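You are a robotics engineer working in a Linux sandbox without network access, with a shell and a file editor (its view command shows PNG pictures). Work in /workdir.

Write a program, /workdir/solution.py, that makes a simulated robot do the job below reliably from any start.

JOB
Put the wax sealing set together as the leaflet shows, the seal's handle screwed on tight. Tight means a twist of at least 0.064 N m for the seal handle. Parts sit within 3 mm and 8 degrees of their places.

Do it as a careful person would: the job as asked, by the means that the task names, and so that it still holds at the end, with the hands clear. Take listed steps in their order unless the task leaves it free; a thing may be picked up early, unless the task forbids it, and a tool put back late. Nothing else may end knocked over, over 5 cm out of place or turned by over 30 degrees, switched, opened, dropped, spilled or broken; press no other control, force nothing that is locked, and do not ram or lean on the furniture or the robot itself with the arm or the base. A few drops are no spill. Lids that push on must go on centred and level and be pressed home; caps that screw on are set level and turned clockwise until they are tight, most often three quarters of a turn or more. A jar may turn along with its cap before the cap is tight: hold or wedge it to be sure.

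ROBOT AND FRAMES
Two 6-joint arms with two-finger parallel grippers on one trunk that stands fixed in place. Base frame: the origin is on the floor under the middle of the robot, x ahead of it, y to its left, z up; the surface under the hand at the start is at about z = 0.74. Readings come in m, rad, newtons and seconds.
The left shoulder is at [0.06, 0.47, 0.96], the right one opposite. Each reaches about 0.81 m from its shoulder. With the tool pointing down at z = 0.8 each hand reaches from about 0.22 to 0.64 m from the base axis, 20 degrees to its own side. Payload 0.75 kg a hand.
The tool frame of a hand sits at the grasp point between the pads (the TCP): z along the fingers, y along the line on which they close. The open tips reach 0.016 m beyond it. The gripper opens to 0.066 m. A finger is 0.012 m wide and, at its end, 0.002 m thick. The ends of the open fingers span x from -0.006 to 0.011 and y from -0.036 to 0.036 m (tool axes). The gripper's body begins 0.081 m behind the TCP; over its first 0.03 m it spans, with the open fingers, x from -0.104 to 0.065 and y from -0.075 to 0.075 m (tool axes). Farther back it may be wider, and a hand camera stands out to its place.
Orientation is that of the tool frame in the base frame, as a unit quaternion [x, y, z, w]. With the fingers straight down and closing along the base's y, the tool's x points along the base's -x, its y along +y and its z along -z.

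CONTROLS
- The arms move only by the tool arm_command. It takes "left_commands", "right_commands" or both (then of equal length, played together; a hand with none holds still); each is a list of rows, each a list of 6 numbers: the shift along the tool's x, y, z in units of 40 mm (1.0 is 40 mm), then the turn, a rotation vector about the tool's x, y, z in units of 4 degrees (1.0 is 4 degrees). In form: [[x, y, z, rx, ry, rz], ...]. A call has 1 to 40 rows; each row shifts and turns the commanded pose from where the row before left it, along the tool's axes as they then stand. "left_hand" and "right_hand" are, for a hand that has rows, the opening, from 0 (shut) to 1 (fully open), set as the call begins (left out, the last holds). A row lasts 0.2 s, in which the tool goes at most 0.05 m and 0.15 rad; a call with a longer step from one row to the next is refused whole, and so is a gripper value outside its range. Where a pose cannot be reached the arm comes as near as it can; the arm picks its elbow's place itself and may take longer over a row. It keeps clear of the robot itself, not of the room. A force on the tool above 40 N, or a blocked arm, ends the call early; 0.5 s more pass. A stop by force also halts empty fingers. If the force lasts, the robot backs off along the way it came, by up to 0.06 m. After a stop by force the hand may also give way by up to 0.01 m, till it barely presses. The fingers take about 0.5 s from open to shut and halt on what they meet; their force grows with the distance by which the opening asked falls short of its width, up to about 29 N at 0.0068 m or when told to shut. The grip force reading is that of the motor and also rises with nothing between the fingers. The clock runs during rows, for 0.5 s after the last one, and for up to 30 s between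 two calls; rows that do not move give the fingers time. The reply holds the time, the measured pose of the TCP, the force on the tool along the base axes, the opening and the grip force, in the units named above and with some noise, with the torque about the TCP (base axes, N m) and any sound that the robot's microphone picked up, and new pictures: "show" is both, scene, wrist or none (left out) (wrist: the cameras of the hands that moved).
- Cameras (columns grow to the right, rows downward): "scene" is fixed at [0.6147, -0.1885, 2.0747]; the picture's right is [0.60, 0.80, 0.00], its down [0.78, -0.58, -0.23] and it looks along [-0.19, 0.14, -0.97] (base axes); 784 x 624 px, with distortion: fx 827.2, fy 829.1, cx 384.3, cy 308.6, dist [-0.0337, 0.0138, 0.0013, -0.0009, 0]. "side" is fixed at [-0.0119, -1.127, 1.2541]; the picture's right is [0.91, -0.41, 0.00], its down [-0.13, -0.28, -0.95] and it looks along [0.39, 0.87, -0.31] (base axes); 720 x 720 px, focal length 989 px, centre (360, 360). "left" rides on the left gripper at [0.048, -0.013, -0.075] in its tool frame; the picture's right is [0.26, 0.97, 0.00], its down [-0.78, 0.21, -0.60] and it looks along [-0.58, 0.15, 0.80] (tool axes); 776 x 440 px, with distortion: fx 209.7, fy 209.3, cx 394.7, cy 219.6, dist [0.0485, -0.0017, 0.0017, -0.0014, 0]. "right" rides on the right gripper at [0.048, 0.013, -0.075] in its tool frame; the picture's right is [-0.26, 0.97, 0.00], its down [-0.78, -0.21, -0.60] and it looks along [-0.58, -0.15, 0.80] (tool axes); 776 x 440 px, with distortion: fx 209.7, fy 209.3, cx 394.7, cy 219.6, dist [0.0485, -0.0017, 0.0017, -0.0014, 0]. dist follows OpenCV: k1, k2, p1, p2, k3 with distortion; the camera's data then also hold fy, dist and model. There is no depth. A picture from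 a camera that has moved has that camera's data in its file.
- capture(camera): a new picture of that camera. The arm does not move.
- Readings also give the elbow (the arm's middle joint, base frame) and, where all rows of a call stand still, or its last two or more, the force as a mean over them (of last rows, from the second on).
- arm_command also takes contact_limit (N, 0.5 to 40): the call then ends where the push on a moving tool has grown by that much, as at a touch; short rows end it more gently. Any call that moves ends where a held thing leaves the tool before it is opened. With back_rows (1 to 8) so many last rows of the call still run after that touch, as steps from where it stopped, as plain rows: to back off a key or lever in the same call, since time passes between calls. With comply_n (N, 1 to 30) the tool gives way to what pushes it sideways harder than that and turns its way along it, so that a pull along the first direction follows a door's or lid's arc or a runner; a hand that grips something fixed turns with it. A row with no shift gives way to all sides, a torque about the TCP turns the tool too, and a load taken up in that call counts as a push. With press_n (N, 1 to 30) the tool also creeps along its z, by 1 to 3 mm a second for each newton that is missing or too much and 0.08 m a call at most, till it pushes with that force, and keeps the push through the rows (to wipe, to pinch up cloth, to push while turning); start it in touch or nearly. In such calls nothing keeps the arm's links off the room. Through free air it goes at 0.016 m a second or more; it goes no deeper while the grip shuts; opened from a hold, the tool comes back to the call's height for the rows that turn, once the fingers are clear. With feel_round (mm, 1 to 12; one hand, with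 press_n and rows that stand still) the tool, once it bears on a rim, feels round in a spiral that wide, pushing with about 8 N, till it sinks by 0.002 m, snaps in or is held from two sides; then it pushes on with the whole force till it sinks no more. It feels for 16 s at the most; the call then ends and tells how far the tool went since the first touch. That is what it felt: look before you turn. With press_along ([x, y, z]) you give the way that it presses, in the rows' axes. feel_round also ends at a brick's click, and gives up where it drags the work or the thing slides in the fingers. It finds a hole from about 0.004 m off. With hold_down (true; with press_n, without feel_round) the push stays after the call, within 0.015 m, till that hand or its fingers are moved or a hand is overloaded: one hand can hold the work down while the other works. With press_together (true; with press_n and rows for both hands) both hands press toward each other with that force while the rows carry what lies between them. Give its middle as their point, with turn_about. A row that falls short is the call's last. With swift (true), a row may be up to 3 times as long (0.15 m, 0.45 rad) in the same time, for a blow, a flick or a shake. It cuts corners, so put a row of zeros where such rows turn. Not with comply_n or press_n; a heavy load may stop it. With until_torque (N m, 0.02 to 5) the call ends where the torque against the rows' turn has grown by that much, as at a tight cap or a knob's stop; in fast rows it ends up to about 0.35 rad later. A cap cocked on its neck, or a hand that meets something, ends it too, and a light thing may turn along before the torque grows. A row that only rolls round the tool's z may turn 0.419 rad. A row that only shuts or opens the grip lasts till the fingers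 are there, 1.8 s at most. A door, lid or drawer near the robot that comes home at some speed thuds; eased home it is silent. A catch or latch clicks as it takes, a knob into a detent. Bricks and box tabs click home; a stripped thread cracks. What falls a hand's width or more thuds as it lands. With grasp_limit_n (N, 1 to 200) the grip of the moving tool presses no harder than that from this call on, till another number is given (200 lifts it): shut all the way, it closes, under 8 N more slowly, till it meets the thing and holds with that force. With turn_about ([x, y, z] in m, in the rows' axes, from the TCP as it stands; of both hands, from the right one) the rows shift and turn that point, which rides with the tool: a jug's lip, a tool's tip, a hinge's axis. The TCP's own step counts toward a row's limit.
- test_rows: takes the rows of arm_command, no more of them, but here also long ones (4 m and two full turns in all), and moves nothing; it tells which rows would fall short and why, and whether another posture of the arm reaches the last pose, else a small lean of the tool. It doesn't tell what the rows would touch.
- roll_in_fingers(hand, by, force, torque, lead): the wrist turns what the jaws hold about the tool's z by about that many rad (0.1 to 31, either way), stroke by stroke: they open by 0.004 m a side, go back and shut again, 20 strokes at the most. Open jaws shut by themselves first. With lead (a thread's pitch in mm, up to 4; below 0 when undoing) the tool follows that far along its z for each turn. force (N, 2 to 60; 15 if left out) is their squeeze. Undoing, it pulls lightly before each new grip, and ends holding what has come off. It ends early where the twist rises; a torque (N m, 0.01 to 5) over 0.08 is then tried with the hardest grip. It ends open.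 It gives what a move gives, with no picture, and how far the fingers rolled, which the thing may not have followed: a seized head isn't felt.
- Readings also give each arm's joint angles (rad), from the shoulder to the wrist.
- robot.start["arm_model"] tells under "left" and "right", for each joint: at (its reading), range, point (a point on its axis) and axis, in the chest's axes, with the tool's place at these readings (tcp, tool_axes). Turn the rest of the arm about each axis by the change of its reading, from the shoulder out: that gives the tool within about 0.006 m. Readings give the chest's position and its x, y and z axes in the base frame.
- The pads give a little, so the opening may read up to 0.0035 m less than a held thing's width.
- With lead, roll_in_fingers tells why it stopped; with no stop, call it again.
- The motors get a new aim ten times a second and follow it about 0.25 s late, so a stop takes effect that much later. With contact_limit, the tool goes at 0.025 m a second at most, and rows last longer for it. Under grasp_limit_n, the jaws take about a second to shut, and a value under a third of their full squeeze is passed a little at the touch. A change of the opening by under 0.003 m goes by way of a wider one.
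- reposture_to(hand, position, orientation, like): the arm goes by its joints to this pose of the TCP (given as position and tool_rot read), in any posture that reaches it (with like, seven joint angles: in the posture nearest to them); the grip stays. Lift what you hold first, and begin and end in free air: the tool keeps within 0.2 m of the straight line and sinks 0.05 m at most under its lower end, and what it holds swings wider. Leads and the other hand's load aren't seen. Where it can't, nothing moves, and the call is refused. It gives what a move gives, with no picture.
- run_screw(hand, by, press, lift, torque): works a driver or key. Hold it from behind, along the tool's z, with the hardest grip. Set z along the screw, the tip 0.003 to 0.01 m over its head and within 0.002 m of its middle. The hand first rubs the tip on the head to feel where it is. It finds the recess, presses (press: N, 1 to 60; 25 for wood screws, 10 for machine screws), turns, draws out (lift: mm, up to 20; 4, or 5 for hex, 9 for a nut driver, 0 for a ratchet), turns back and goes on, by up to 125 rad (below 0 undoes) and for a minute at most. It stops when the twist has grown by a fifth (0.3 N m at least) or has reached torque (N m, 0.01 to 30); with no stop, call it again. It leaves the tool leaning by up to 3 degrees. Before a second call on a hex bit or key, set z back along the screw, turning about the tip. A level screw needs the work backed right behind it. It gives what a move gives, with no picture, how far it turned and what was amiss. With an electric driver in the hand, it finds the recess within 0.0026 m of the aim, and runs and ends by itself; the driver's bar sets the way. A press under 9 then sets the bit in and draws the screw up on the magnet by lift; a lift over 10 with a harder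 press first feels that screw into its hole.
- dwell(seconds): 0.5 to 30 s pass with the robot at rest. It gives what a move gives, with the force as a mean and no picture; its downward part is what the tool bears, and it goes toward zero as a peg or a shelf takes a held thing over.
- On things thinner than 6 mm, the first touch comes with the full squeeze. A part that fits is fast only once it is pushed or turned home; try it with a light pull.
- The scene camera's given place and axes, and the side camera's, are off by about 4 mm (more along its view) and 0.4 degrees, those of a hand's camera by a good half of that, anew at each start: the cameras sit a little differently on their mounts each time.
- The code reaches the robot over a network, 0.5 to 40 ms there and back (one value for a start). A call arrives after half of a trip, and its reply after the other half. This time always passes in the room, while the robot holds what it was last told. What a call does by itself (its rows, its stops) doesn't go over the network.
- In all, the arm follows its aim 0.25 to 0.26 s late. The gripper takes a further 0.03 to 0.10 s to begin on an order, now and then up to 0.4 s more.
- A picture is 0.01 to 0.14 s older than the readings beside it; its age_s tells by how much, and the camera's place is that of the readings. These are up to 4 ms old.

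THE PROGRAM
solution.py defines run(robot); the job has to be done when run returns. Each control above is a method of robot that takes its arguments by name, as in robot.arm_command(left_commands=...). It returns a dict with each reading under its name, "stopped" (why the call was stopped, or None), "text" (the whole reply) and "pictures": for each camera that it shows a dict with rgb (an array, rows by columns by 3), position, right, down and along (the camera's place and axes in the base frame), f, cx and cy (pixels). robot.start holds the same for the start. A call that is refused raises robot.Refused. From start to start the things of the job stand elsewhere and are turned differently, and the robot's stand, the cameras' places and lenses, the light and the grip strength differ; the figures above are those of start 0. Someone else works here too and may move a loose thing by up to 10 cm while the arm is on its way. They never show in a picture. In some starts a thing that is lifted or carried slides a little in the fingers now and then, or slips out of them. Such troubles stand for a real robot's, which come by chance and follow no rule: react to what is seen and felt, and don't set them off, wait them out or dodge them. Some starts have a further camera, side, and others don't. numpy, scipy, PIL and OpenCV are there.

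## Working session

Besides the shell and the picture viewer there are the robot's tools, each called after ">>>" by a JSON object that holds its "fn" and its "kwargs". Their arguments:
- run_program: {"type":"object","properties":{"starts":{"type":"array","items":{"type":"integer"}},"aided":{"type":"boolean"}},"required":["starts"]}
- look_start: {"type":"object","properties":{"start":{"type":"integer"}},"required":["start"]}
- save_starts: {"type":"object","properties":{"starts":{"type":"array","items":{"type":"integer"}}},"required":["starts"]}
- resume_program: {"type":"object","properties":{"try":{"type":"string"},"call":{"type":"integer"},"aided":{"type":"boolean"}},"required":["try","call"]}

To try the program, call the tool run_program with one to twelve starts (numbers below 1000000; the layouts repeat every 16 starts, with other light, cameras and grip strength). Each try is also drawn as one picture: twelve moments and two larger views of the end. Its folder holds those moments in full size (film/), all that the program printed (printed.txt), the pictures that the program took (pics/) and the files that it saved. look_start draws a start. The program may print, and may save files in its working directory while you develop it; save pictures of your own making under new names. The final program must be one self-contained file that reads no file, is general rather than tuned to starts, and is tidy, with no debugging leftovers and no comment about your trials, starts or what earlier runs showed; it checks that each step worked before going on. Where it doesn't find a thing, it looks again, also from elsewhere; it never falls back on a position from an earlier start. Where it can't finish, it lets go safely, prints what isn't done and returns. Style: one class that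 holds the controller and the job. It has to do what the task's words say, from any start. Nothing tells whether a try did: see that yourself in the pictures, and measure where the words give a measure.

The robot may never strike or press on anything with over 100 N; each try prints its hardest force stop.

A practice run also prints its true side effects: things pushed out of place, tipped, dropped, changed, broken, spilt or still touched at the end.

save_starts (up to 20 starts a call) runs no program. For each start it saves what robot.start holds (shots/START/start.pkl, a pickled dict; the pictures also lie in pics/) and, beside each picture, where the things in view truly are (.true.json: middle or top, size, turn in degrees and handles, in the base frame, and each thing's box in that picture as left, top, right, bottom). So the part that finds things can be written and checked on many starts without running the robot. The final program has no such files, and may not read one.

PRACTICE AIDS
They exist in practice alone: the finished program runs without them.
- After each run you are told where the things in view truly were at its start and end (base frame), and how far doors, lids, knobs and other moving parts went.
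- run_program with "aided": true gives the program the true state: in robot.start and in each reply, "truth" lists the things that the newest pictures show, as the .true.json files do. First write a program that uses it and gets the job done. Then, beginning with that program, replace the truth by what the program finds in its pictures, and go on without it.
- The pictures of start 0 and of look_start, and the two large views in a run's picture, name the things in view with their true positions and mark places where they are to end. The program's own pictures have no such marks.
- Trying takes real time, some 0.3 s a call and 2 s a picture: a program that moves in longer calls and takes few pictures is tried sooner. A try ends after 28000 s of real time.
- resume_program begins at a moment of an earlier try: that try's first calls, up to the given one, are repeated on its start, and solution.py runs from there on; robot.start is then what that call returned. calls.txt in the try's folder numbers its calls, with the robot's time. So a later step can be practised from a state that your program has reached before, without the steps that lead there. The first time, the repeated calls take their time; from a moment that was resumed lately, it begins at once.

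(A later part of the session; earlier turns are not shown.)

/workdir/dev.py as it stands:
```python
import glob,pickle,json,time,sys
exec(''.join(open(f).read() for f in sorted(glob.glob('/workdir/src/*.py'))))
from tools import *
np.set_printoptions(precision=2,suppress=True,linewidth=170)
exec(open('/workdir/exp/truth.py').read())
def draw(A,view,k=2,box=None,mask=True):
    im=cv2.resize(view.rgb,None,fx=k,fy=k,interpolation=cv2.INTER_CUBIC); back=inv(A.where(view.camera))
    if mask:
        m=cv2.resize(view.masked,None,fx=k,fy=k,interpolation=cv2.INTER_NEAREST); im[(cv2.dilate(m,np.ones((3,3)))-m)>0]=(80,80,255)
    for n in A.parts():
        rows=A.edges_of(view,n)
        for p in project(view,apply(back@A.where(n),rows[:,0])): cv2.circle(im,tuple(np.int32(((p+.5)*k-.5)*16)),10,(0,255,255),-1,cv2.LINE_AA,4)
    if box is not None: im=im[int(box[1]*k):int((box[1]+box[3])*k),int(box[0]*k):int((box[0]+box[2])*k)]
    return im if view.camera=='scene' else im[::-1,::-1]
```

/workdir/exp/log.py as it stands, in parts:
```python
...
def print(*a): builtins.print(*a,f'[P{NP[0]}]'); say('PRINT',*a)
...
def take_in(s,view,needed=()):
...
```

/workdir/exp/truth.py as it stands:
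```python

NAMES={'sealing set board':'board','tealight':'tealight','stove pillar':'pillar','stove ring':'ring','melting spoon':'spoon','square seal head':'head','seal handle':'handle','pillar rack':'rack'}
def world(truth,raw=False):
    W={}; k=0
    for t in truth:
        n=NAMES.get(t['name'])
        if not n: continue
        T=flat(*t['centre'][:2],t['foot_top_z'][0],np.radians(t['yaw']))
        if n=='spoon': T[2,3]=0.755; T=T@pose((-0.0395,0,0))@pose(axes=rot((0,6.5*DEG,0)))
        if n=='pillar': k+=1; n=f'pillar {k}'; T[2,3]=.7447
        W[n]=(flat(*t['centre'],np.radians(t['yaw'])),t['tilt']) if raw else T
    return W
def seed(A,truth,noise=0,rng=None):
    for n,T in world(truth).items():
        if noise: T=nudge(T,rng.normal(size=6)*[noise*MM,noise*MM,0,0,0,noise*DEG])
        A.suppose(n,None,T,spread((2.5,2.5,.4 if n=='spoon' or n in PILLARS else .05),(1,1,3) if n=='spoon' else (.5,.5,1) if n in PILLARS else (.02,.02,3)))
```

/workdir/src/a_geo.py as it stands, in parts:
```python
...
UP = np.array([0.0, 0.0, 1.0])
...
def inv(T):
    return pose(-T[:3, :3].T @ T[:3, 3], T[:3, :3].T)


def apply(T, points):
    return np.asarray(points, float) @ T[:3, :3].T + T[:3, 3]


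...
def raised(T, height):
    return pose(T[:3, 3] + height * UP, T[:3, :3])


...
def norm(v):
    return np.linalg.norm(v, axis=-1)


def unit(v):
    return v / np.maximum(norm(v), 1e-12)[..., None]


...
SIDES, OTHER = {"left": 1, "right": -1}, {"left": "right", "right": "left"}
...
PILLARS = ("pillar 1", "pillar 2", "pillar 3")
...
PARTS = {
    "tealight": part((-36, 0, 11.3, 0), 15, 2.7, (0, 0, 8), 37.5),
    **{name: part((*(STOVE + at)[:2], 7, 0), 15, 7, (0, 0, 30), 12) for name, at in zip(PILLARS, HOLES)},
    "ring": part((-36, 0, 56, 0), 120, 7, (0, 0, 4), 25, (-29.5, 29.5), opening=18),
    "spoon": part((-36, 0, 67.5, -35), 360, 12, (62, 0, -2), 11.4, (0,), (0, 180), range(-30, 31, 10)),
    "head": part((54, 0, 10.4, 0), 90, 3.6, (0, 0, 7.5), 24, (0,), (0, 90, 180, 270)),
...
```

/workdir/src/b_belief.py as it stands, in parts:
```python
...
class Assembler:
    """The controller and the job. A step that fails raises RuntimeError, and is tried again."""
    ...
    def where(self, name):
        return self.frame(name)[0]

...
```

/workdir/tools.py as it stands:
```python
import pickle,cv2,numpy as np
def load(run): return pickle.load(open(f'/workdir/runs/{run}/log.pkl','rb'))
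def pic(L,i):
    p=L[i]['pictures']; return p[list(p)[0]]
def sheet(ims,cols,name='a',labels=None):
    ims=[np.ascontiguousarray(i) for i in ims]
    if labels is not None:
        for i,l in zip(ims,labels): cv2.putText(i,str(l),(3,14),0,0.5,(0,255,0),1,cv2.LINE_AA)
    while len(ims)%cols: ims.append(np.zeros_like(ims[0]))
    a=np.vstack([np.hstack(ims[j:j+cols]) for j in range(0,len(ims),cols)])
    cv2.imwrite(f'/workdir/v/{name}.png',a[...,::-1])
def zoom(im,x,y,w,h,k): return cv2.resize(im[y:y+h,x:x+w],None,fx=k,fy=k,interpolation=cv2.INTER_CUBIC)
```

```bash
cd /workdir; L=runs/018_start3/log.txt; n=$(grep -n "^>screw" $L | head -1 | cut -d: -f1); tail -n +$n $L | awk '/handle on board/{printf "\n%s %s %s %s %s | %s %s %s |",$4,$5,$6,$7,$8,$(NF-4),$(NF-3),$NF} /^ *s /{printf " %s",$(NF-2)} /<stroke/{printf " %s",$2}' | head -32; echo; grep -h "truly, at the end\|TRUTH" runs/016_start1/log.txt | tail -3; sed -n 281,428p runs/018_start1/log.txt | grep -v "grip\|^ *c \|settle" | cut -c1-170 | sed 's/  */ /g'
```

```text
[54.6 0.9 27.3] ax[-0.6 0.5] | 740.1] ax[-0.1 yaw-90.7 |
[54.6 0.9 27.5] ax[-0.4 0.4] | 740.1] ax[-0.1 yaw-90.7 | -17 1 -10 35 -8 23 -0 21 -10 -9 -7 False
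[54.4 0.7 26.8] ax[-0.3 0.1] | 740.1] ax[-0.1 yaw-90.9 | 9 -6 2 2 27 -4 32 46 45 -37 -35 False
[54.5 0.2 26.7] ax[-0.4 0.1] | 740.1] ax[-0.1 yaw-91.8 | -5 -0 -14 -46 20 9 -11 -5 33 -32 -15 False
[54.1 0.3 26.2] ax[-0.4 0.1] | 740.1] ax[-0.1 yaw-91.8 | -27 30 8 13 -1 -1 38 38 3 5 -39 False
[54.3 0.1 25.7] ax[-0.4 0. | 740.1] ax[-0.1 yaw-91.8 | -23 11 -7 -12 -34 13 30 6 -1 65 32 False
[54.5 -0.2 25.6] ax[-0.3 0.1] | 740.1] ax[-0.1 yaw-91.9 | -1 22 15 -1 15 4 31 8 -25 -6 -21 False
[54.4 -0.3 24.7] ax[-0.4 0.1] | 740.1] ax[-0.1 yaw-92.2 | 34 11 -3 32 -11 54 30 23 32 31 36 False
[54.7 -0.4 24.5] ax[-0.3 0.1] | 740.1] ax[-0.1 yaw-92.2 | -36 -13 10 21 27 22 -2 -31 24 19 77 False
[54.8 -0.4 23.9] ax[-0.4 0.1] | 740.1] ax[-0.1 yaw-92.3 | -53 21 -18 37 25 20 -10 30 -23 3 -125 False
[54.2 0. 23.5] ax[-0.3 0.1] | 740.1] ax[-0.1 yaw-92.3 | -307 -234 True
[54.5 0.2 24.4] ax[0. 0.1] | -12.9 740.1] yaw-95.0 | -307 -274 True
[54.7 0.2 24.4] ax[0.2 0.3] | -17.9 739.9] yaw-104.6 | -161 -247 True
[54.6 0.3 24.8] ax[0.3 0.2] | -17.8 739.9] yaw-104.7 | -189 -225 True
[54.6 0.4 24.8] ax[0.3 0.4] | -17.6 739.9] yaw-104.8 | -207 -254 True
[54.6 0.4 24.8] ax[0.4 0.5] | -17.5 739.9] yaw-104.9 | -230 -350 True
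[54. 0.5 24.8] ax[0.4 0.9] | -20.9 739.9] yaw-114.0 | -165 -293 True
[54.3 0.3 24.4] ax[0.5 1. | -21.4 739.9] yaw-114.4 | -117 -410 -158 True
[54.3 0.4 24.3] ax[0.4 1. | -22. 739.9] yaw-115.4 | -177 -375 True
[54.2 -0. 24. ] ax[0.3 | -21.9 739.5] yaw-115.1 |
[54.1 0.1 23.7] ax[0.2 0.7] | -22.3 739.5] yaw-115.3 | -243 -393 True
[53.7 0.2 23.2] ax[-0.2 0.6] | -25.4 739.5] yaw-123.9 | -126 -343 -468 True
[53.7 0.5 22.9] ax[-0.1 0.5] | -26.3 739.5] yaw-125.6 |
 TRUTH board [526. -27. 747.] yaw -113 tilt 0; head [505. -77. 761.] yaw -115 tilt 0; handle [505. -76. 797.] yaw 57 tilt 0;
held TRUTH board [525. -28. 747.] yaw -122 tilt 0; head [497. -74. 761.] yaw -125 tilt 1; handle [497. -74. 797.] yaw 48 tilt 1;
 TRUTH board [525. -28. 747.] yaw -122 tilt 0; head [497. -74. 761.] yaw -125 tilt 0; handle [497. -74. 797.] yaw 48 tilt 0;
>fit spoon #220 t318/385
 plan spoon cost=0.4056 hand=right grasp=[62.1 -0. 15.4]/-0/170 end=0
 >take spoon right [62.1 -0. 15.4]/-0/170 #220 t318/385
 >travel right [ 366.2 -180.9 804.5]/-80/163 0.066 #220 t318/385
 P51 #224 spo/230:90(3mm) rac/117:94 hea/107:90 boa/85:86 han/78:87
 P52 #226 spo/212:87+88 hea/212:89 rac/118:96 han/74:86 boa/53:66
 P53 #228 spo/408:84 hea/210:89 rac/117:91 han/71:79 boa/33:55
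 P54 #233 spo/231:87+88 hea/213:89 boa/67:96 rac/59:93 han/28:93
 held spoon [-60.5 -0.4 25.6] ax[-10. 0.7] yaw0.3 on board [ 92.8 -165. 33. ] ax[6. 2.6] yaw9.7 w 0.0106
 plan spoon cost=0.08845 hand=right grasp=[64.1 0. 14.6]/0/170 end=0
 >put spoon board [-36. 0. 67.5]/-35/0 #233 t335/406
 >travel right [483.1 -40.5 852.2]/-125/170 #233 t335/406
 P55 #236 boa/285:100 spo/245:75+73 rac/178:86 rin/42:76
 held spoon [-60.7 -0.4 25.9] ax[-9.7 0.9] yaw0.3 on board [-36.5 2.3 96.5] ax[-0.5 -0.1] yaw-35.4 w 0.0106
 P56 #238 boa/290:99 spo/242:78+72 rac/178:86 rin/26:73
 held spoon [-60.7 -0.5 25.9] ax[-9.8 1. ] yaw0.4 on board [-37.2 2.7 91.1] ax[-0.1 -0.3] yaw-34.9 w 0.0106
 P57 #244 boa/276:98 spo/244:77+74 rac/178:84
 held spoon [-60.7 -0.5 26. ] ax[-9.9 1.1] yaw0.4 on board [-35.9 2.2 81.1] ax[-0.4 0.3] yaw-35.0 w 0.0106
 >sink right [482.8 -41.5 822.6]/-125/170 [-60.7 -0.5 26. ] 0.012 0.6 #244 t348/426
 P58 #261 boa/259:96 spo/237:79+82 rac/178:79 rin/30:93
 held spoon [-60. -0.3 25.3] ax[-9.8 1.2] yaw0.0 on board [-35.7 1.9 67.3] ax[ 0.2 -0.3] yaw-34.5 w 0.0106
 >let_go spoon board #261 t361/444
 P59 #265 boa/252:96 spo/192:79+87(1mmW) rac/137:80 rin/68:85 pil3/21:81
 spoon on board [-35.6 2.1 67.7] ax[-0.6 0.8] yaw-34.4 
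>fit head #265 t366/452
 plan head cost=0.4231 hand=right grasp=[-1.6 0. 25.2]/180/165 end=2
 >take head right [-1.6 0. 25.2]/180/165 #265 t366/452
 >travel right [ 429.9 -222.3 807.2]/173/165 0.066 #265 t366/452
 P60 #269 boa/102:95(3mm) hea/93:88+87
 P61 #271 hea/178:83+80 boa/64:81
 P62 #273 hea/177:83 boa/37:68
 P63 #278 hea/129:82+82 boa/103:79
 held head [ 4.3 0.1 25.2] ax[-15.5 -0.2] yaw179.5 on board [199.2 -87.5 16. ] ax[0.2 0.9] yaw84.0 w 0.0231
 plan head cost=0.2064 hand=right grasp=[-2.7 0. 25.4]/180/164 end=2
 >put head board [54. 0. 10.4]/180/0 #278 t381/471
 >travel right [518.1 -81.2 797.6]/-90/164 #278 t381/471
 P64 #282 boa/196:91 hea/124:79+78 rin/117:96 spo/94:84 han/44:89 tea/39:33 pil1/34:74
 held head [ 4.8 0.2 24.6] ax[-15.7 0.9] yaw-178.9 on board [54.6 2.6 34.2] ax[-0.2 -1.4] yaw178.8 w 0.0231
 P65 #284 boa/205:89+90 hea/128:86+87 rin/117:95 spo/108:83 tea/47:55 han/41:83 pil1/39:82 pil3/22:73
 held head [ 4.8 0.3 24.6] ax[-15.8 0.7] yaw-179.3 on board [56. -0.1 18.9] ax[-0.4 0.3] yaw179.9 w 0.0231
 P66 #286 boa/205:92 hea/128:84+86 spo/116:75 rin/114:92 tea/47:49 han/40:90 pil1/39:90 pil3/22:95
 held head [ 4.8 0.5 24.5] ax[-15.8 0.5] yaw-179.5 on board [54.7 -0.5 17.1] ax[-0.1 0.7] yaw-179.4 w 0.0231
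 >sink right [518.7 -80.7 775.5]/-90/164 [ 4.8 0.5 24.5] 0.0036 0.6 #286 t392/487
 P67 #299 boa/191:92 rin/117:95 spo/111:80 hea/99:87+81 tea/47:62 pil1/41:90 han/30:80 pil3/22:86
 held head [ 4.9 0.4 24.4] ax[-15.9 -0.4] yaw179.1 on board [54.1 0.2 10. ] ax[-0.3 1.1] yaw-178.6 w 0.0231
 >let_go head board #299 t401/504
 P68 #303 boa/203:97 rin/169:96 hea/147:88+89 spo/136:78 tea/48:52 pil3/48:83 han/49:82 pil1/36:83
 head on board [53. 1. 9.3] ax[-0.3 0.2] yaw-179.6 
>fit handle #303 t407/513
 plan handle cost=0.1406 hand=right grasp=[-0.1 -0.1 60.4]/-150/170 end=7
 >take handle right [-0.1 -0.1 60.4]/-150/170 #303 t407/513
 >travel right [331.5 -21.3 850.7]/-125/170 0.066 #303 t407/513
 P69 #307 rac/201:98(4mm) boa/168:55 han/116:82+87(3mm) rin/59:34 hea/38:53 pil2/28:25
 P70 #309 rac/135:96 boa/129:44 han/118:95 hea/35:49
 P71 #311 han/230:88 rac/136:95 boa/112:39
 P72 #320 han/163:95 boa/96:85(4mm) rac/58:78
 held handle [10.6 0.6 59.2] ax[-10.2 -0.7] yaw-149.2 on board [ -3.2 -187.2 14. ] ax[-0.2 1.6] yaw115.1 w 0.022
 plan handle cost=0.07887 hand=right grasp=[-0.1 0.1 60.2]/-150/170 end=7
 >put handle board [54. 0. 27.3]/105/0 #320 t425/536
 >travel right [518.6 -77.6 849.3]/-134/170 #320 t425/536
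 P73 #324 boa/187:93 han/161:83+78 rac/118:61 spo/112:15 hea/79:65 rin/75:88 pil3/25:88
 held handle [10.8 0.5 58.8] ax[-10. -0.7] yaw-149.1 on board [51.2 1.5 54.2] ax[ 0.5 -0.7] yaw105.2 w 0.022
 P74 #326 boa/178:90 han/160:79+79 rac/102:67 spo/87:9 hea/64:61 rin/47:91 pil3/26:92
 held handle [10.8 0.6 59.1] ax[-10.2 -0.6] yaw-149.2 on board [53.7 1.3 37.5] ax[-0.4 0.4] yaw105.1 w 0.022
 P75 #330 boa/177:89+89 han/162:74+74+76+72 rac/98:67 spo/84:8 hea/68:75 rin/43:88 pil3/27:96
 held handle [10.7 0.5 59.3] ax[-10.3 -0.6] yaw-149.2 on board [53.6 1.4 33.4] ax[-0.5 0.3] yaw105.2 w 0.022
 >sink right [518.4 -78.7 827.7]/-134/170 [10.7 0.5 59.3] 0.0037 0.6 #330 t436/559
 P76 #336 boa/173:93 han/163:79+79 rac/92:64 spo/74:11 hea/66:71 rin/37:89 pil3/27:93
 held handle [11.1 0.4 59.5] ax[-11. -0.5] yaw-149.3 on board [53.8 0.8 27.4] ax[-0.8 0.8] yaw105.1 w 0.022
 >let_go handle board #336 t440/570
 P77 #340 boa/194:87 rac/130:55 han/117:76+79 spo/85:12 rin/76:88 hea/60:88 pil3/22:95
 handle on board [53.6 0.9 26.6] ax[-0. 0.5] yaw106.1 board [517.7 -24.9 740. ] ax[-0.1 0.1] yaw-90.0
```

```bash
cd /workdir; export OMP_NUM_THREADS=1 OPENBLAS_NUM_THREADS=1; cat t10.py; cat > snap.py <<'EOF'
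from dev import *
def snap(run,n):
    st,v=pickle.load(open(glob.glob(f'/workdir/runs/{run}*')[0]+f'/p{n:03d}.pkl','rb'))
    A=Assembler.__new__(Assembler); vars(A).update(st)
    v=dict(v); v['rgb']=cv2.imdecode(v['rgb'],1); v['masked']=cv2.imdecode(v['masked'],0)
    view=SimpleNamespace(**v,tones=cv2.GaussianBlur(v['rgb'].astype(np.float32),(0,0),.6),maps={})
    return A,view
def truth_line(view,names):
    return '; '.join(f"{NAMES[t['name']]} {np.array(t['centre'])*1e3} y{t['yaw']:.0f} t{t['tilt']}" for t in view.truth or [] if NAMES.get(t['name']) in names)
if __name__=='__main__':
    run=sys.argv[1]; ims=[]; ns=[int(a) for a in sys.argv[2:] if a.isdigit()]; names=[a for a in sys.argv[2:] if not a.isdigit()]
    for n in ns:
        A,view=snap(run,n); A.take_in(view,view.needed); print(n,truth_line(view,names))
        im=draw(A,view,2,None,False); 
        im=im[100:800,300:1250] if view.camera!='scene' else cv2.resize(im,(950,700),interpolation=cv2.INTER_AREA)
        ims.append(cv2.resize(im,None,fx=.66,fy=.66,interpolation=cv2.INTER_AREA) if len(ns)>2 else im)
    sheet(ims,2,labels=ns)
EOF
python snap.py 018_start1 68 69 72 73 spoon head handle board
```

```text
from dev import *
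def snap(run,n):
    st,v=pickle.load(open(f'runs/{run}/p{n:03d}.pkl','rb')); A=Assembler.__new__(Assembler); vars(A).update(st)
    v['rgb']=cv2.imdecode(v['rgb'],-1); v['masked']=cv2.imdecode(v['masked'],-1); view=SimpleNamespace(**v); view.tones=cv2.GaussianBlur(view.rgb.astype(np.float32),(0,0),.6); view.maps={}
    return A,view
if __name__=='__main__':
    run=sys.argv[1]; name=sys.argv[2]; ims=[]
    for n in map(int,sys.argv[3:]):
        A,view=snap(run,n); sh=A.take_in(view); print(n,{k:round(v,2) for k,v in sh.items()})
        b=SHAPES[name]; c=project(view,apply(inv(A.where(view.camera))@A.where(name),(b.low+b.high)/2))
        x,y=int(np.clip(c[0]-110,0,view.size[0]-220)),int(np.clip(c[1]-90,0,view.size[1]-180))
        ims.append(draw(A,view,3,(x,y,220,180)))
    sheet(ims,2,labels=sys.argv[3:])
68 board [517. -26. 747.] y-90 t0; spoon [496. -24. 805.] y-124 t0; head [517. -80. 761.] y-90 t0; handle [330. -21. 773.] y37 t0
69 board [517. -26. 747.] y-90 t0; spoon [496. -24. 805.] y-124 t0; head [517. -80. 761.] y-90 t0; handle [330. -21. 773.] y37 t0
72 board [517. -26. 747.] y-90 t0; spoon [496. -24. 805.] y-124 t0; head [517. -80. 761.] y-90 t0; handle [328. -23. 787.] y38 t1
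73 board [517. -26. 747.] y-90 t0; spoon [523. -30. 805.] y-79 t0; head [517. -80. 761.] y-90 t0; handle [518. -77. 827.] y28 t1
```

View /workdir/v/a.png

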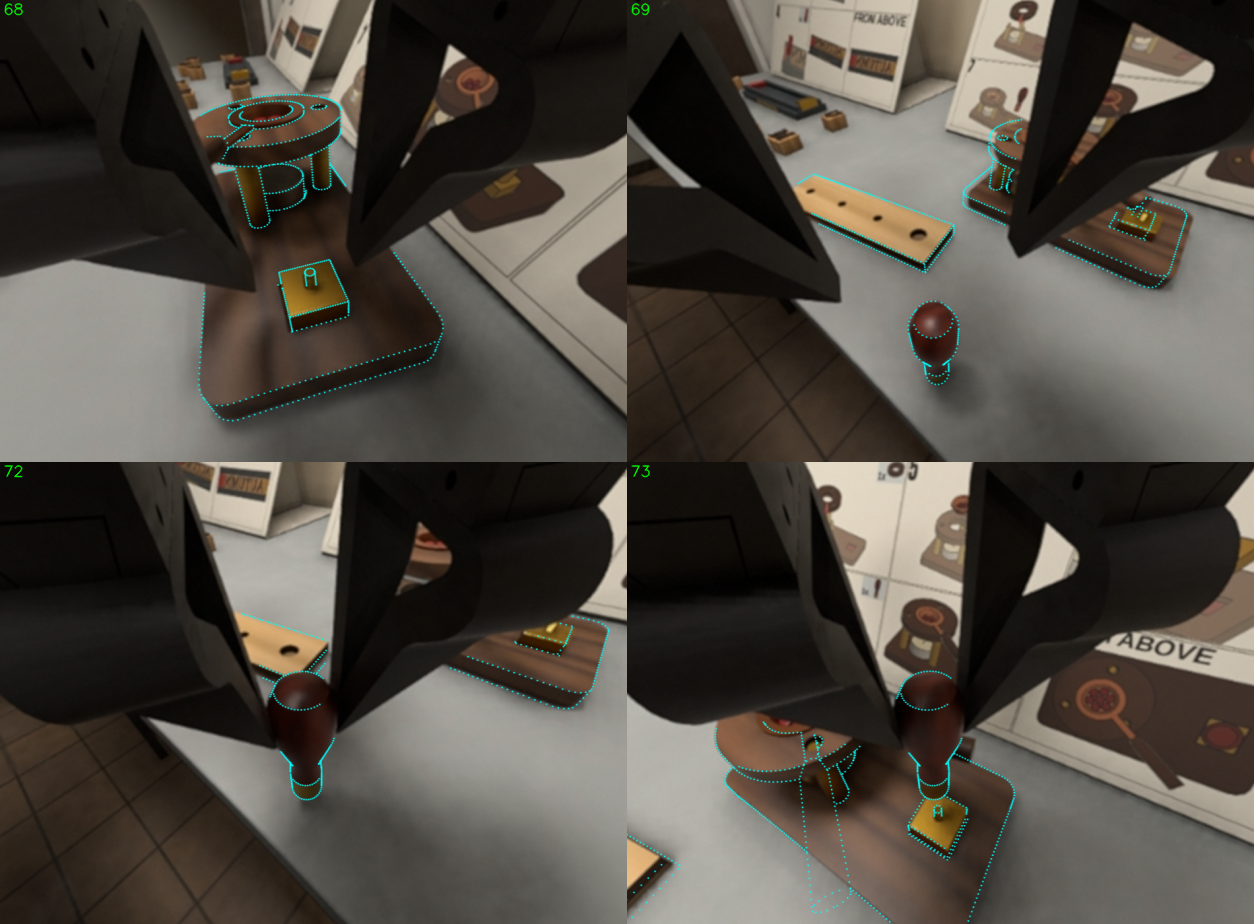

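```bash
cd /workdir; export OMP_NUM_THREADS=1 OPENBLAS_NUM_THREADS=1; L=runs/018_start3/log.txt; n=$(grep -n "^>inspect" $L | head -1 | cut -d: -f1); sed -n "$n,+22p" $L | cut -c1-170; grep "on board" $L | grep -v "held\|handle"; cat > t16.py <<'EOF'
from snap import *
import cProfile,pstats
S=[snap('018_start1',n) for n in (6,12,21,40,55,66,75,82)]
pr=cProfile.Profile(); pr.enable()
for A,v in S: A.take_in(v,v.needed)
pr.disable(); pstats.Stats(pr).sort_stats('cumtime').print_stats(22)
EOF
python t16.py | cut -c1-120 | tail -28
```

```text
>inspect  #908 t1093/1655
 >travel right [ 262.8 -460.1  986.5]/178/180  #908 t1093/1655
 >travel left [497.9 -15.2 877.3]/132/160 0.066  #911 t1105/1664
 P159 #914 spo/203:85 rin/204:94 boa/153:99 han/105:90 hea/52:88
 >travel left [262.8 460.1 986.5]/-178/180  #914 t1117/1673
 >travel right [504.5 -30.9 878.2]/-135/165 0.066  #916 t1128/1682
 P160 #919 spo/202:87 rin/199:84 rac/105:54 boa/106:99 han/81:67 pil3/26:85 hea/23:57
>survey  #919 t1139/1691
 >travel right [ 262.8 -460.1  986.5]/178/180  #919 t1139/1691
 P161 #922 boa/166:100 rac/161:62 spo/159:90 rin/117:86 han/73:78 hea/25:100
 spot rack False
 spot pillar 1 (None, '[490.9 422.8 746. ] ax[57.3 -0.8] yaw-0.6')
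 spot pillar 2 False
 >travel left [122.8 599.7 986.5]/174/180  #922 t1151/1704
 >travel right [ 122.8 -599.7  986.5]/-174/180  #923 t1163/1712
 P162 #925 boa/164:100 rac/161:63 spo/159:88 rin/117:87 han/73:79 pil1/45:67 hea/26:85
 spot rack False
 spot pillar 1 False
 spot pillar 2 False
 >travel right [ 262.8 -460.1  986.5]/178/180  #925 t1171/1723
 >travel left [453.8  45.9 937.7]/133/175 0.066  #927 t1184/1732
 P163 #930 boa/164:99 spo/138:93 rin/133:94 rac/40:80 han/39:97
 spot pillar 2 False
      tealight on board [-35.7  -0.3  13.4] ax[ 0.6 -0.5] yaw53.7 
     tealight on board [-36.   -0.3  13. ] ax[ 0.6 -0.4] yaw53.6 
     tealight on board [-35.9  -0.3  12.8] ax[ 0.4 -0.5] yaw53.4 
      tealight on board [-35.6   0.1  13. ] ax[-0.1 -0.7] yaw57.1 
      pillar 1 on board [-35.9  31.2   7.6] ax[-0.  -0.2] yaw-179.5 
      pillar 2 on board [-63.2 -15.    7. ] ax[-0.2 -0.3] yaw-179.9 
      pillar 3 on board [ -8.9 -15.    6.7] ax[-0.3 -0.1] yaw-179.7 
      ring on board [-35.4   0.5  56.4] ax[0.1 0.1] yaw120.1 
 >put spoon board [-36.    0.   67.5]/-35/0  #433 t470/631
  >let_go spoon board  #456 t492/667
      spoon on board [-35.    2.3  67.9] ax[ 0.3 -0.5] yaw-34.8 
     spoon on board [-35.1   2.5  67.7] ax[ 0.4 -0. ] yaw-34.8 
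     spoon on board [-35.1   2.5  67.7] ax[ 0.4 -0.1] yaw-34.8 
 >put spoon board [-36.    0.   67.5]/-35/0  #506 t542/744
  >let_go spoon board  #531 t560/773
      spoon on board [-35.8   2.4  67.9] ax[ 0.4 -0.1] yaw-35.4 
      head on board [52.8  1.2  9.2] ax[ 0.5 -0.9] yaw-179.3 
   Ordered by: cumulative time
   List reduced from 214 to 22 due to restriction <22>

   ncalls  tottime  percall  cumtime  percall filename:lineno(function)
        8    0.001    0.000    3.511    0.439 <string>:734(take_in)
       51    0.002    0.000    2.190    0.043 <string>:722(measure)
       51    0.002    0.000    2.090    0.041 <string>:493(locate)
       23    0.019    0.001    1.753    0.076 <string>:448(search_edges)
       73    0.397    0.005    1.701    0.023 <string>:432(edge_scores)
      121    0.004    0.000    0.963    0.008 <string>:716(edges_of)
3948/1649    0.041    0.000    0.809    0.000 <string>:649(frame)
     2379    0.591    0.000    0.698    0.000 <string>:344(project)
       73    0.170    0.002    0.540    0.007 <string>:417(edge_maps)
     1331    0.002    0.000    0.540    0.000 <string>:663(where)
      121    0.042    0.000    0.416    0.003 <string>:366(outline)
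       36    0.000    0.000    0.357    0.010 <string>:730(accept)
       36    0.011    0.000    0.357    0.010 <string>:677(correct)
      802    0.084    0.000    0.323    0.000 <string>:221(forward)
     6636    0.012    0.000    0.306    0.000 <string>:22(rot)
      159    0.003    0.000    0.297    0.002 <string>:666(relative)
     6636    0.286    0.000    0.286    0.000 {Rodrigues}
       51    0.017    0.000    0.275    0.005 <string>:471(fit_edges)
     1210    0.049    0.000    0.219    0.000 <string>:185(hidden_by)
     2859    0.012    0.000    0.214    0.000 <string>:88(lever)
      401    0.004    0.000    0.201    0.001 <string>:234(jacobian)
```

```bash
cd /workdir; export OMP_NUM_THREADS=1 OPENBLAS_NUM_THREADS=1; L=runs/018_start3/log.txt; grep -n "^>" $L | head -16 | tr '\n' ' '; n=$(grep -n "^>fit tealight" $L | head -1 | cut -d: -f1); sed -n "$n,+90p" $L | grep -v "grip\|settle\|travel" | cut -c1-150 | sed 's/  */ /g'; cat > t17.py <<'EOF'
from snap import *
for n in range(47,62):
    A,v=snap('018_start1',n); B=inv(A.where('board'))
    print(n,*[f"{m[:3]} {(B@A.where(m))[:3,3]*1e3} {np.degrees((B@A.where(m))[:2,2])}" for m in ('ring',*PILLARS)], truth_line(v,['ring','board']))
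EOF
python t17.py
```

```text
1:>survey  #0 t0/0 15:>align left  #3 t12/31 20:>align right  #8 t51/52 26:>fit tealight  #14 t75/73 183:>fit tealight  #136 t183/225 350:>fit pillar 1  #264 t282/375 398:>fit pillar 2  #302 t321/430 445:>fit pillar 3  #338 t359/482 495:>fit ring  #377 t398/539 541:>fit spoon  #414 t448/606 597:>fit head  #460 t496/676 639:>fit spoon  #491 t528/724 696:>fit head  #535 t564/779 750:>fit handle  #580 t607/841 799:>screw  #620 t659/914 1159:>recover  #872 t1035/1581 >fit tealight #14 t75/73
 plan tealight cost=0.1968 hand=left grasp=[-0.1 0. 25.4]/165/170 end=4
 >take tealight left [-0.1 0. 25.4]/165/170 #14 t75/73
 P6 #19 tea/179:83+85 boa/41:100(3mm)
 P7 #21 tea/180:82+82 boa/20:95
 P8 #23 tea/180:86
 c [ 0. 0.2 -3. ] went [-0.1 0.4 -4.5] F [-7.9 3.8 2.7]
 P9 #27 tea/130:92 boa/54:85
 held tealight [ 4.4 -0.1 24.6] ax[-10.9 0.5] yaw164.5 on board [-233.7 33.4 16.5] ax[-0.6 0.4] yaw82.0 w 0.0362
 plan tealight cost=0.1243 hand=left grasp=[-0.4 0. 25. ]/165/169 end=4
 >put tealight board [-36. 0. 11.3]/60/0 #27 t103/96
 P10 #30 boa/213:96 tea/131:90
 held tealight [ 4.4 -0.1 24.6] ax[-9.2 0.2] yaw164.3 on board [-36.2 3.7 40.4] ax[-0.7 -2.2] yaw60.3 w 0.0362
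 P11 #32 boa/212:96 tea/130:98
 held tealight [ 4.3 -0.1 24.1] ax[-8.9 -0.1] yaw165.1 on board [-36.7 -0.1 23.1] ax[ 0.1 -0.7] yaw59.5 w 0.0362
 c [ 0.1 -0.5 -4.2] went [-0.6 0.5 -4.8] F [-8.1 8.3 2. ]
 c [ 0.5 -0.8 -0.9] went [ 0.6 -1.2 -1.3] F [-12.7 11.8 1.4]
 P12 #35 boa/396:95 tea/130:94
 held tealight [ 4.4 -0.2 23.9] ax[-8.9 -0. ] yaw165.1 on board [-36.2 -0.2 17.1] ax[-0.3 -0. ] yaw59.9 w 0.0362
 >sink left [480.8 26.2 775.7]/135/171 [ 4.4 -0.2 23.9] 0.0027 0.6 #35 t111/108
 c [ 0.2 -0.1 -2.2] went [ 0.1 -0.6 -2.1] F [-3.3 3.8 2.7]
 c [ 0.1 0.3 -2.2] went [ 0.4 0. -1.9] F [-8.9 10.1 1.3]
 c [-0.2 0.3 -2.2] went [ 0. -0.1 -0.1] F [-8.4 8.2 2.9]
 c [-0.2 0.3 -2.2] went [ 0.1 -0.1 -0.2] F [-4. 3.8 7.1]
 P13 #40 boa/386:91 tea/130:93
 held tealight [ 4.4 -0.2 23.7] ax[-8.9 0.2] yaw165.2 on board [-35.7 0.2 13. ] ax[-0.4 -0.1] yaw59.7 w 0.0362
 P14 #42 boa/184:86+93 tea/130:91
 held tealight [ 4.4 -0.3 23.7] ax[-8.6 0.1] yaw166.1 on board [-37.4 -1.6 16.1] ax[0.1 0. ] yaw58.8 w 0.0362
 c [ 1.1 -1. 0.7] went [ 1.2 -1.6 3.2] F [-3.1 3.2 -2.5]
 c [ 0.3 0.1 -1.6] went [ 0.7 -0. 0.6] F [ 3.4 -2.8 -2.3]
 c [-0.2 0.1 -2. ] went [ 0.3 -0.7 -0.7] F [ 11.1 -12.9 -1.3]
 c [-0.4 0.6 -1.5] went [-0.7 0.9 -2.6] F [ 11.4 -13.1 -1.8]
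 P15 #47 boa/394:95 tea/129:95
 held tealight [ 4.4 -0.2 23.6] ax[-8.6 0.2] yaw166.1 on board [-36.1 0.3 16.3] ax[-0.3 -0.3] yaw59.9 w 0.0362
 >sink left [480.9 26.2 775.4]/136/171 [ 4.4 -0.2 23.6] 0.0027 0.6 #47 t119/123
 c [-0.2 -0.1 -2.2] went [ 0.5 -0.3 1. ] F [-11.3 13. 1.5]
 c [-0.6 0.1 -1.3] went [ 0. -0.1 0. ] F [-11.9 11.8 1.2]
 c [-0.6 0.2 -1.3] went [-0.1 -0.2 -0.5] F [-3.7 3.4 2.1]
 c [-0.5 0.4 -0.8] went [-1.7 0.6 -2.6] F [-12.2 12.6 1.3]
 c [ 0.7 -0. 0. ] went [ 1.8 -1.3 -0.3] F [ 2.5 -2.7 2.8]
 c [-0.6 0.9 0. ] went [-1.2 1.4 -0.2] F [-12.5 11.4 1.1]
 c [ 0.2 -0.1 -2.2] went [ 0.2 -0.1 -0.3] F [-7.7 7.3 3. ]
 c [ 0.1 -0. -2.2] went [ 1.2 -0.8 -0.4] F [ 4.7 -5.4 8.8]
 c [-0.7 0.5 0. ] went [ 0.1 0. -0. ] F [ 9.7 -9.5 8.7]
 P16 #57 boa/387:94 tea/130:95
 held tealight [ 4.4 -0.2 23.6] ax[-8.3 0.1] yaw166.1 on board [-35.9 0.2 13.2] ax[-0.4 -0.3] yaw60.2 w 0.0362
 P17 #59 boa/205:94 tea/130:95
 held tealight [ 4.3 -0.2 23.7] ax[-8. -0.] yaw166.2 on board [-36.6 -1. 17.4] ax[0. 0.] yaw59.8 w 0.0362
 c [ 1.1 -0.8 -0.3] went [ 0.7 -0.8 0.6] F [-1.7 1.3 1.7]
 c [ 0.6 -0.2 -0.7] went [0.7 0.3 0.4] F [-11.2 11. 1.6]
 c [ 0.2 -0.4 -1. ] went [ 0.8 -0.2 -0.8] F [ 1.2 -2. 2. ]
 c [-0.4 -0.3 -0.4] went [-0. -0. -0.1] F [-4.9 5.7 2.7]
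 c [-0.4 -0.3 -0.3] went [ 0.3 -1. 1. ] F [-12.5 13. 1.8]
 c [-0.6 0.5 -1. ] went [-0.4 0.2 -0.9] F [-11. 12.1 1.3]
 c [-0.3 0.3 -0.4] went [ 0. -0.1 0.1] F [-10.8 11.1 1.8]
 c [-0.3 0.4 -0.5] went [-0.5 0.4 -2.2] F [ 3.7 -4.5 1.8]
 P18 #68 boa/390:97 tea/130:97
 held tealight [ 4.3 -0.2 23.7] ax[-8.1 -0. ] yaw166.2 on board [-35.8 0.4 15.7] ax[-0. -0.2] yaw60.1 w 0.0362
 >sink left [481.6 25.5 775.4]/136/172 [ 4.3 -0.2 23.7] 0.0027 0.6 #68 t134/146
 c [ 0.1 -0.3 -2.2] went [-0.2 -0.5 -0.2] F [-10.7 11.5 3.7]
 c [ 0.2 0.1 -2.2] went [ 0. -0.1 -0.1] F [-11.6 12.3 4.3]
 c [ 0.2 0.1 -2.2] went [ 0.1 -0.1 -0. ] F [-12.8 13.2 5.5]
 c [ 0.2 0.2 -2.2] went [ 0.4 -0.4 -0.3] F [-10.1 10.7 6.3]
 c [-0.1 0.4 0. ] went [-0.2 0.1 -0.2] F [-12.7 13. 5.4]
 c [ 0. 0.4 -2.2] went [ 0.7 -0.5 -0.1] F [-0.1 -1. 9.1]
 P19 #75 boa/388:96 tea/130:92
 held tealight [ 4. -0.2 23.5] ax[-6.3 -0.2] yaw167.1 on board [-35.3 0.4 15. ] ax[-1.3 -1.6] yaw59.2 w 0.0362
 P20 #77 boa/198:96 tea/131:92
 held tealight [ 3.9 -0.2 23.5] ax[-5.9 -0.4] yaw167.1 on board [-38. 0.9 23.1] ax[-0.1 -0.5] yaw59.8 w 0.0362
 c [-0.2 -1. -4.2] went [ 1. -1. -1.2] F [ 0.5 -0.1 3. ]
 c [-0.9 -0.3 -3.4] went [-0.5 -0.2 -3.5] F [ 2.9 -3.3 2.3]
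 c [-0.6 -0.2 -0.9] went [-1.7 0.4 -2.2] F [-12.2 13.3 2.1]
 c [ 0.6 -0.4 0.6] went [-0. -0.5 -0.3] F [-5.9 5.9 2.4]
 c [ 0.6 -0.1 0.8] went [ 0.4 -0.3 1. ] F [-14.1 13.6 0.9]
 P21 #83 boa/395:96 tea/131:90
 held tealight [ 3.9 -0.2 23.6] ax[-5.9 -0.4] yaw167.1 on board [-36.8 0.3 16.7] ax[-0.1 -0.1] yaw60.1 w 0.0362
47 rin [-36.64   0.62  73.95] [-0.02 -0.27] pil [-35.6   31.35   6.82] [ 0.01 -0.03] pil [-62.15 -14.96   6.97] [ 0.37 -0.05] pil [ -8.82 -15.28   6.97] [-0.55 -0.06] board [517. -26. 747.] y-90 t0; ring [517.  10. 820.] y-90 t0
48 rin [-34.74   1.15  65.72] [-0.44  0.15] pil [-35.6   31.35   6.82] [ 0.01 -0.03] pil [-62.17 -14.97   6.97] [ 0.36 -0.04] pil [ -8.81 -15.26   6.99] [-0.5  -0.04] board [517. -26. 747.] y-90 t0; ring [517.   8. 812.] y-89 t0
49 rin [-36.55   1.36  55.82] [0.21 0.03] pil [-35.61  31.35   6.83] [ 0.01 -0.03] pil [-62.18 -14.98   6.97] [ 0.35 -0.03] pil [ -8.8  -15.27   7.  ] [-0.5  -0.01] board [517. -26. 747.] y-90 t0; ring [518.   9. 802.] y-90 t1
50 rin [-36.32   1.4   55.52] [-0.26 -0.81] pil [-35.61  31.34   6.83] [ 0.01 -0.03] pil [-62.2  -14.99   6.98] [ 0.34 -0.02] pil [ -8.83 -15.32   7.05] [-0.56  0.05] board [517. -26. 747.] y-90 t0; ring [518.   9. 801.] y-90 t0
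51 rin [-36.01   1.47  56.  ] [ 0. -0.] pil [-35.61  31.34   6.84] [ 0.01 -0.02] pil [-62.21 -15.     6.98] [ 0.34 -0.01] pil [ -8.82 -15.35   7.07] [-0.56  0.12] board [517. -26. 747.] y-90 t0; ring [518.   9. 801.] y-90 t0
52 rin [-36.01   1.47  56.  ] [ 0. -0.] pil [-35.61  31.35   6.83] [ 0.02 -0.03] pil [-62.22 -15.     6.97] [0.35 0.01] pil [ -8.81 -15.35   7.07] [-0.56  0.14] board [517. -26. 747.] y-90 t0; ring [518.   9. 801.] y-90 t0
53 rin [-36.01   1.47  56.  ] [ 0. -0.] pil [-35.61  31.35   6.83] [ 0.02 -0.03] pil [-62.22 -15.     6.97] [0.35 0.  ] pil [ -8.81 -15.35   7.07] [-0.56  0.14] board [517. -26. 747.] y-90 t0; ring [518.   9. 801.] y-90 t0
54 rin [-36.01   1.47  56.  ] [ 0. -0.] pil [-35.61  31.35   6.83] [ 0.02 -0.03] pil [-62.22 -15.     6.97] [ 0.35 -0.  ] pil [ -8.82 -15.35   7.07] [-0.56  0.14] board [517. -26. 747.] y-90 t0; ring [518.   9. 801.] y-90 t0
55 rin [-36.01   1.47  56.  ] [ 0. -0.] pil [-35.62  31.36   6.83] [ 0.03 -0.03] pil [-62.23 -15.01   6.97] [0.35 0.01] pil [ -8.81 -15.36   7.07] [-0.56  0.15] board [517. -26. 747.] y-90 t0; ring [518.   9. 801.] y-90 t0
56 rin [-35.68   1.53  55.98] [0.13 0.12] pil [-35.62  31.35   6.83] [ 0.03 -0.03] pil [-62.23 -15.01   6.97] [0.35 0.01] pil [ -8.81 -15.36   7.07] [-0.55  0.15] board [517. -26. 747.] y-90 t0; ring [518.   9. 801.] y-90 t0
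57 rin [-35.74   1.57  55.98] [0.07 0.17] pil [-35.62  31.35   6.83] [ 0.03 -0.03] pil [-62.23 -15.02   6.97] [0.35 0.02] pil [ -8.8  -15.36   7.07] [-0.55  0.16] board [517. -26. 747.] y-90 t0; ring [518.   9. 801.] y-90 t0
58 rin [-35.75   1.59  55.98] [0.06 0.21] pil [-35.62  31.35   6.83] [ 0.04 -0.03] pil [-62.23 -15.02   6.97] [0.35 0.02] pil [ -8.8  -15.36   7.07] [-0.54  0.16] board [517. -26. 747.] y-90 t0; ring [518.  10. 802.] y-90 t0
59 rin [-35.66   1.58  55.97] [-0.5   0.24] pil [-35.62  31.34   6.83] [ 0.04 -0.02] pil [-62.23 -15.03   6.97] [0.35 0.02] pil [ -8.8  -15.36   7.08] [-0.54  0.17] board [517. -26. 747.] y-90 t0; ring [517.  10. 801.] y-90 t0
60 rin [-35.78   1.55  55.97] [-0.5   0.49] pil [-35.62  31.34   6.84] [ 0.04 -0.03] pil [-62.24 -15.03   6.97] [0.35 0.02] pil [ -8.8  -15.38   7.08] [-0.54  0.16] board [517. -26. 747.] y-90 t0; ring [517.  10. 801.] y-90 t0
61 rin [-35.79   1.55  55.97] [-0.5   0.48] pil [-35.62  31.34   6.84] [ 0.04 -0.02] pil [-62.24 -15.03   6.97] [0.35 0.02] pil [ -8.81 -15.38   7.08] [-0.54  0.16] board [517. -26. 747.] y-90 t0; ring [517.  10. 801.] y-90 t0
```

```bash
cd /workdir; export OMP_NUM_THREADS=1 OPENBLAS_NUM_THREADS=1; cat > bias.py <<'EOF'
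from snap import *
MID={'teal':[0,0,.0075],'pill':[0,0,.028],'ring':[0,0,.005],'spoo':[.0395,0,-.0025],'head':[0,0,.0105],'hand':[0,0,.033]}
def error(A,v,n):
    W=world(v.truth or [],True)
    if 'board' not in W: return None
    B=A.where('board'); mid=apply(A.where(n),MID[n[:4]])-raised(B,.007)[:3,3]
    c=[t[0][:3,3]-W['board'][0][:3,3] for m,t in W.items() if m[:4]==n[:4]]
    if not c or norm(mid[:2])>.09: return None
    e=min((mid-x for x in c),key=norm); cam=A.where(v.camera); ray=unit(A.where(n)[:3,3]-cam[:3,3]); f=unit(ray*[1,1,0])
    return np.array([e@f,e@np.cross(UP,f),e[2]])*1e3
if __name__=='__main__':
  for run in sys.argv[1:]:
    d=glob.glob(f'runs/{run}*')[0]; E={}
    for f in sorted(glob.glob(d+'/p*.pkl'))[:170]:
        A,v=snap(run,int(f[-7:-4])); h=v.camera.split()[0]
        if h not in SIDES: continue
        ns=[n for n in v.needed if n in PARTS and A.parent[n] is not None and A.parent[n]!='rack']
        if not ns: continue
        A.take_in(v,v.needed)
        for n in ns:
            e=error(A,v,n)
            if e is not None: E.setdefault((n[:4],'held' if A.parent[n] in SIDES else 'set'),[]).append(e)
    print(run,'(ahead,side,up)',*[f'\n  {k[0]} {k[1]} n{len(e)} {np.mean(e,0)} sd {np.std(e,0)}' for k,e in E.items()])
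EOF
python bias.py 018_start1 > v/o1.txt & python bias.py 018_start3 > v/o2.txt; wait; cat v/o1.txt v/o2.txt;  python snap.py 018_start3 13 19 tealight board
```

```text
018_start1 (ahead,side,up) 
  teal held n4 [ 0.63 -0.13 -0.27] sd [0.29 0.18 0.39] 
  teal set n1 [-0.38 -0.73  0.16] sd [0. 0. 0.] 
  pill held n12 [-0.26 -0.06 -0.4 ] sd [0.21 0.47 0.47] 
  pill set n3 [-0.15  0.27  0.24] sd [0.15 0.48 0.08] 
  ring held n4 [ 0.99  0.32 -1.02] sd [0.21 0.46 0.32] 
  ring set n1 [ 0.84  0.8  -0.6 ] sd [0. 0. 0.] 
  spoo held n4 [ 2.15  0.19 -0.45] sd [0.29 0.36 0.29] 
  spoo set n1 [1.16 0.17 0.81] sd [0. 0. 0.] 
  head held n4 [ 0.25 -0.06 -0.33] sd [0.19 0.29 0.12] 
  head set n1 [ 1.29 -0.91 -1.14] sd [0. 0. 0.] 
  hand held n4 [ 0.07 -0.41  0.2 ] sd [0.19 0.12 0.43] 
  hand set n21 [0.72 1.4  1.38] sd [ 3.35 10.25  7.52]
018_start3 (ahead,side,up) 
  teal held n39 [-0.68 -0.29  1.68] sd [0.49 0.47 0.43] 
  teal set n4 [-0.26 -0.21  1.52] sd [0.47 0.14 0.21] 
  pill held n12 [-0.75 -0.06 -0.35] sd [0.25 0.43 0.38] 
  pill set n3 [-0.57  0.14  0.13] sd [0.38 0.11 0.4 ] 
  ring held n4 [-0.34  0.82  0.1 ] sd [0.1  0.24 0.59] 
  ring set n1 [-0.59  1.04  0.42] sd [0. 0. 0.] 
  spoo held n9 [0.19 0.45 0.2 ] sd [0.34 0.19 0.45] 
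  spoo set n4 [-0.21  0.09  0.03] sd [0.12 0.13 0.07] 
  head held n4 [ 0.26 -0.36 -0.51] sd [0.25 0.44 0.2 ] 
  head set n1 [ 1.18 -0.11 -1.28] sd [0. 0. 0.] 
  hand held n4 [-0.53  0.4  -0.32] sd [0.26 0.51 0.2 ] 
  hand set n24 [0.17 0.11 0.03] sd [0.53 0.79 0.58]
13 board [481. -12. 747.] y-91 t0; tealight [482.  23. 759.] y29 t0
19 board [481. -12. 747.] y-91 t0; tealight [483.  23. 761.] y30 t2
```

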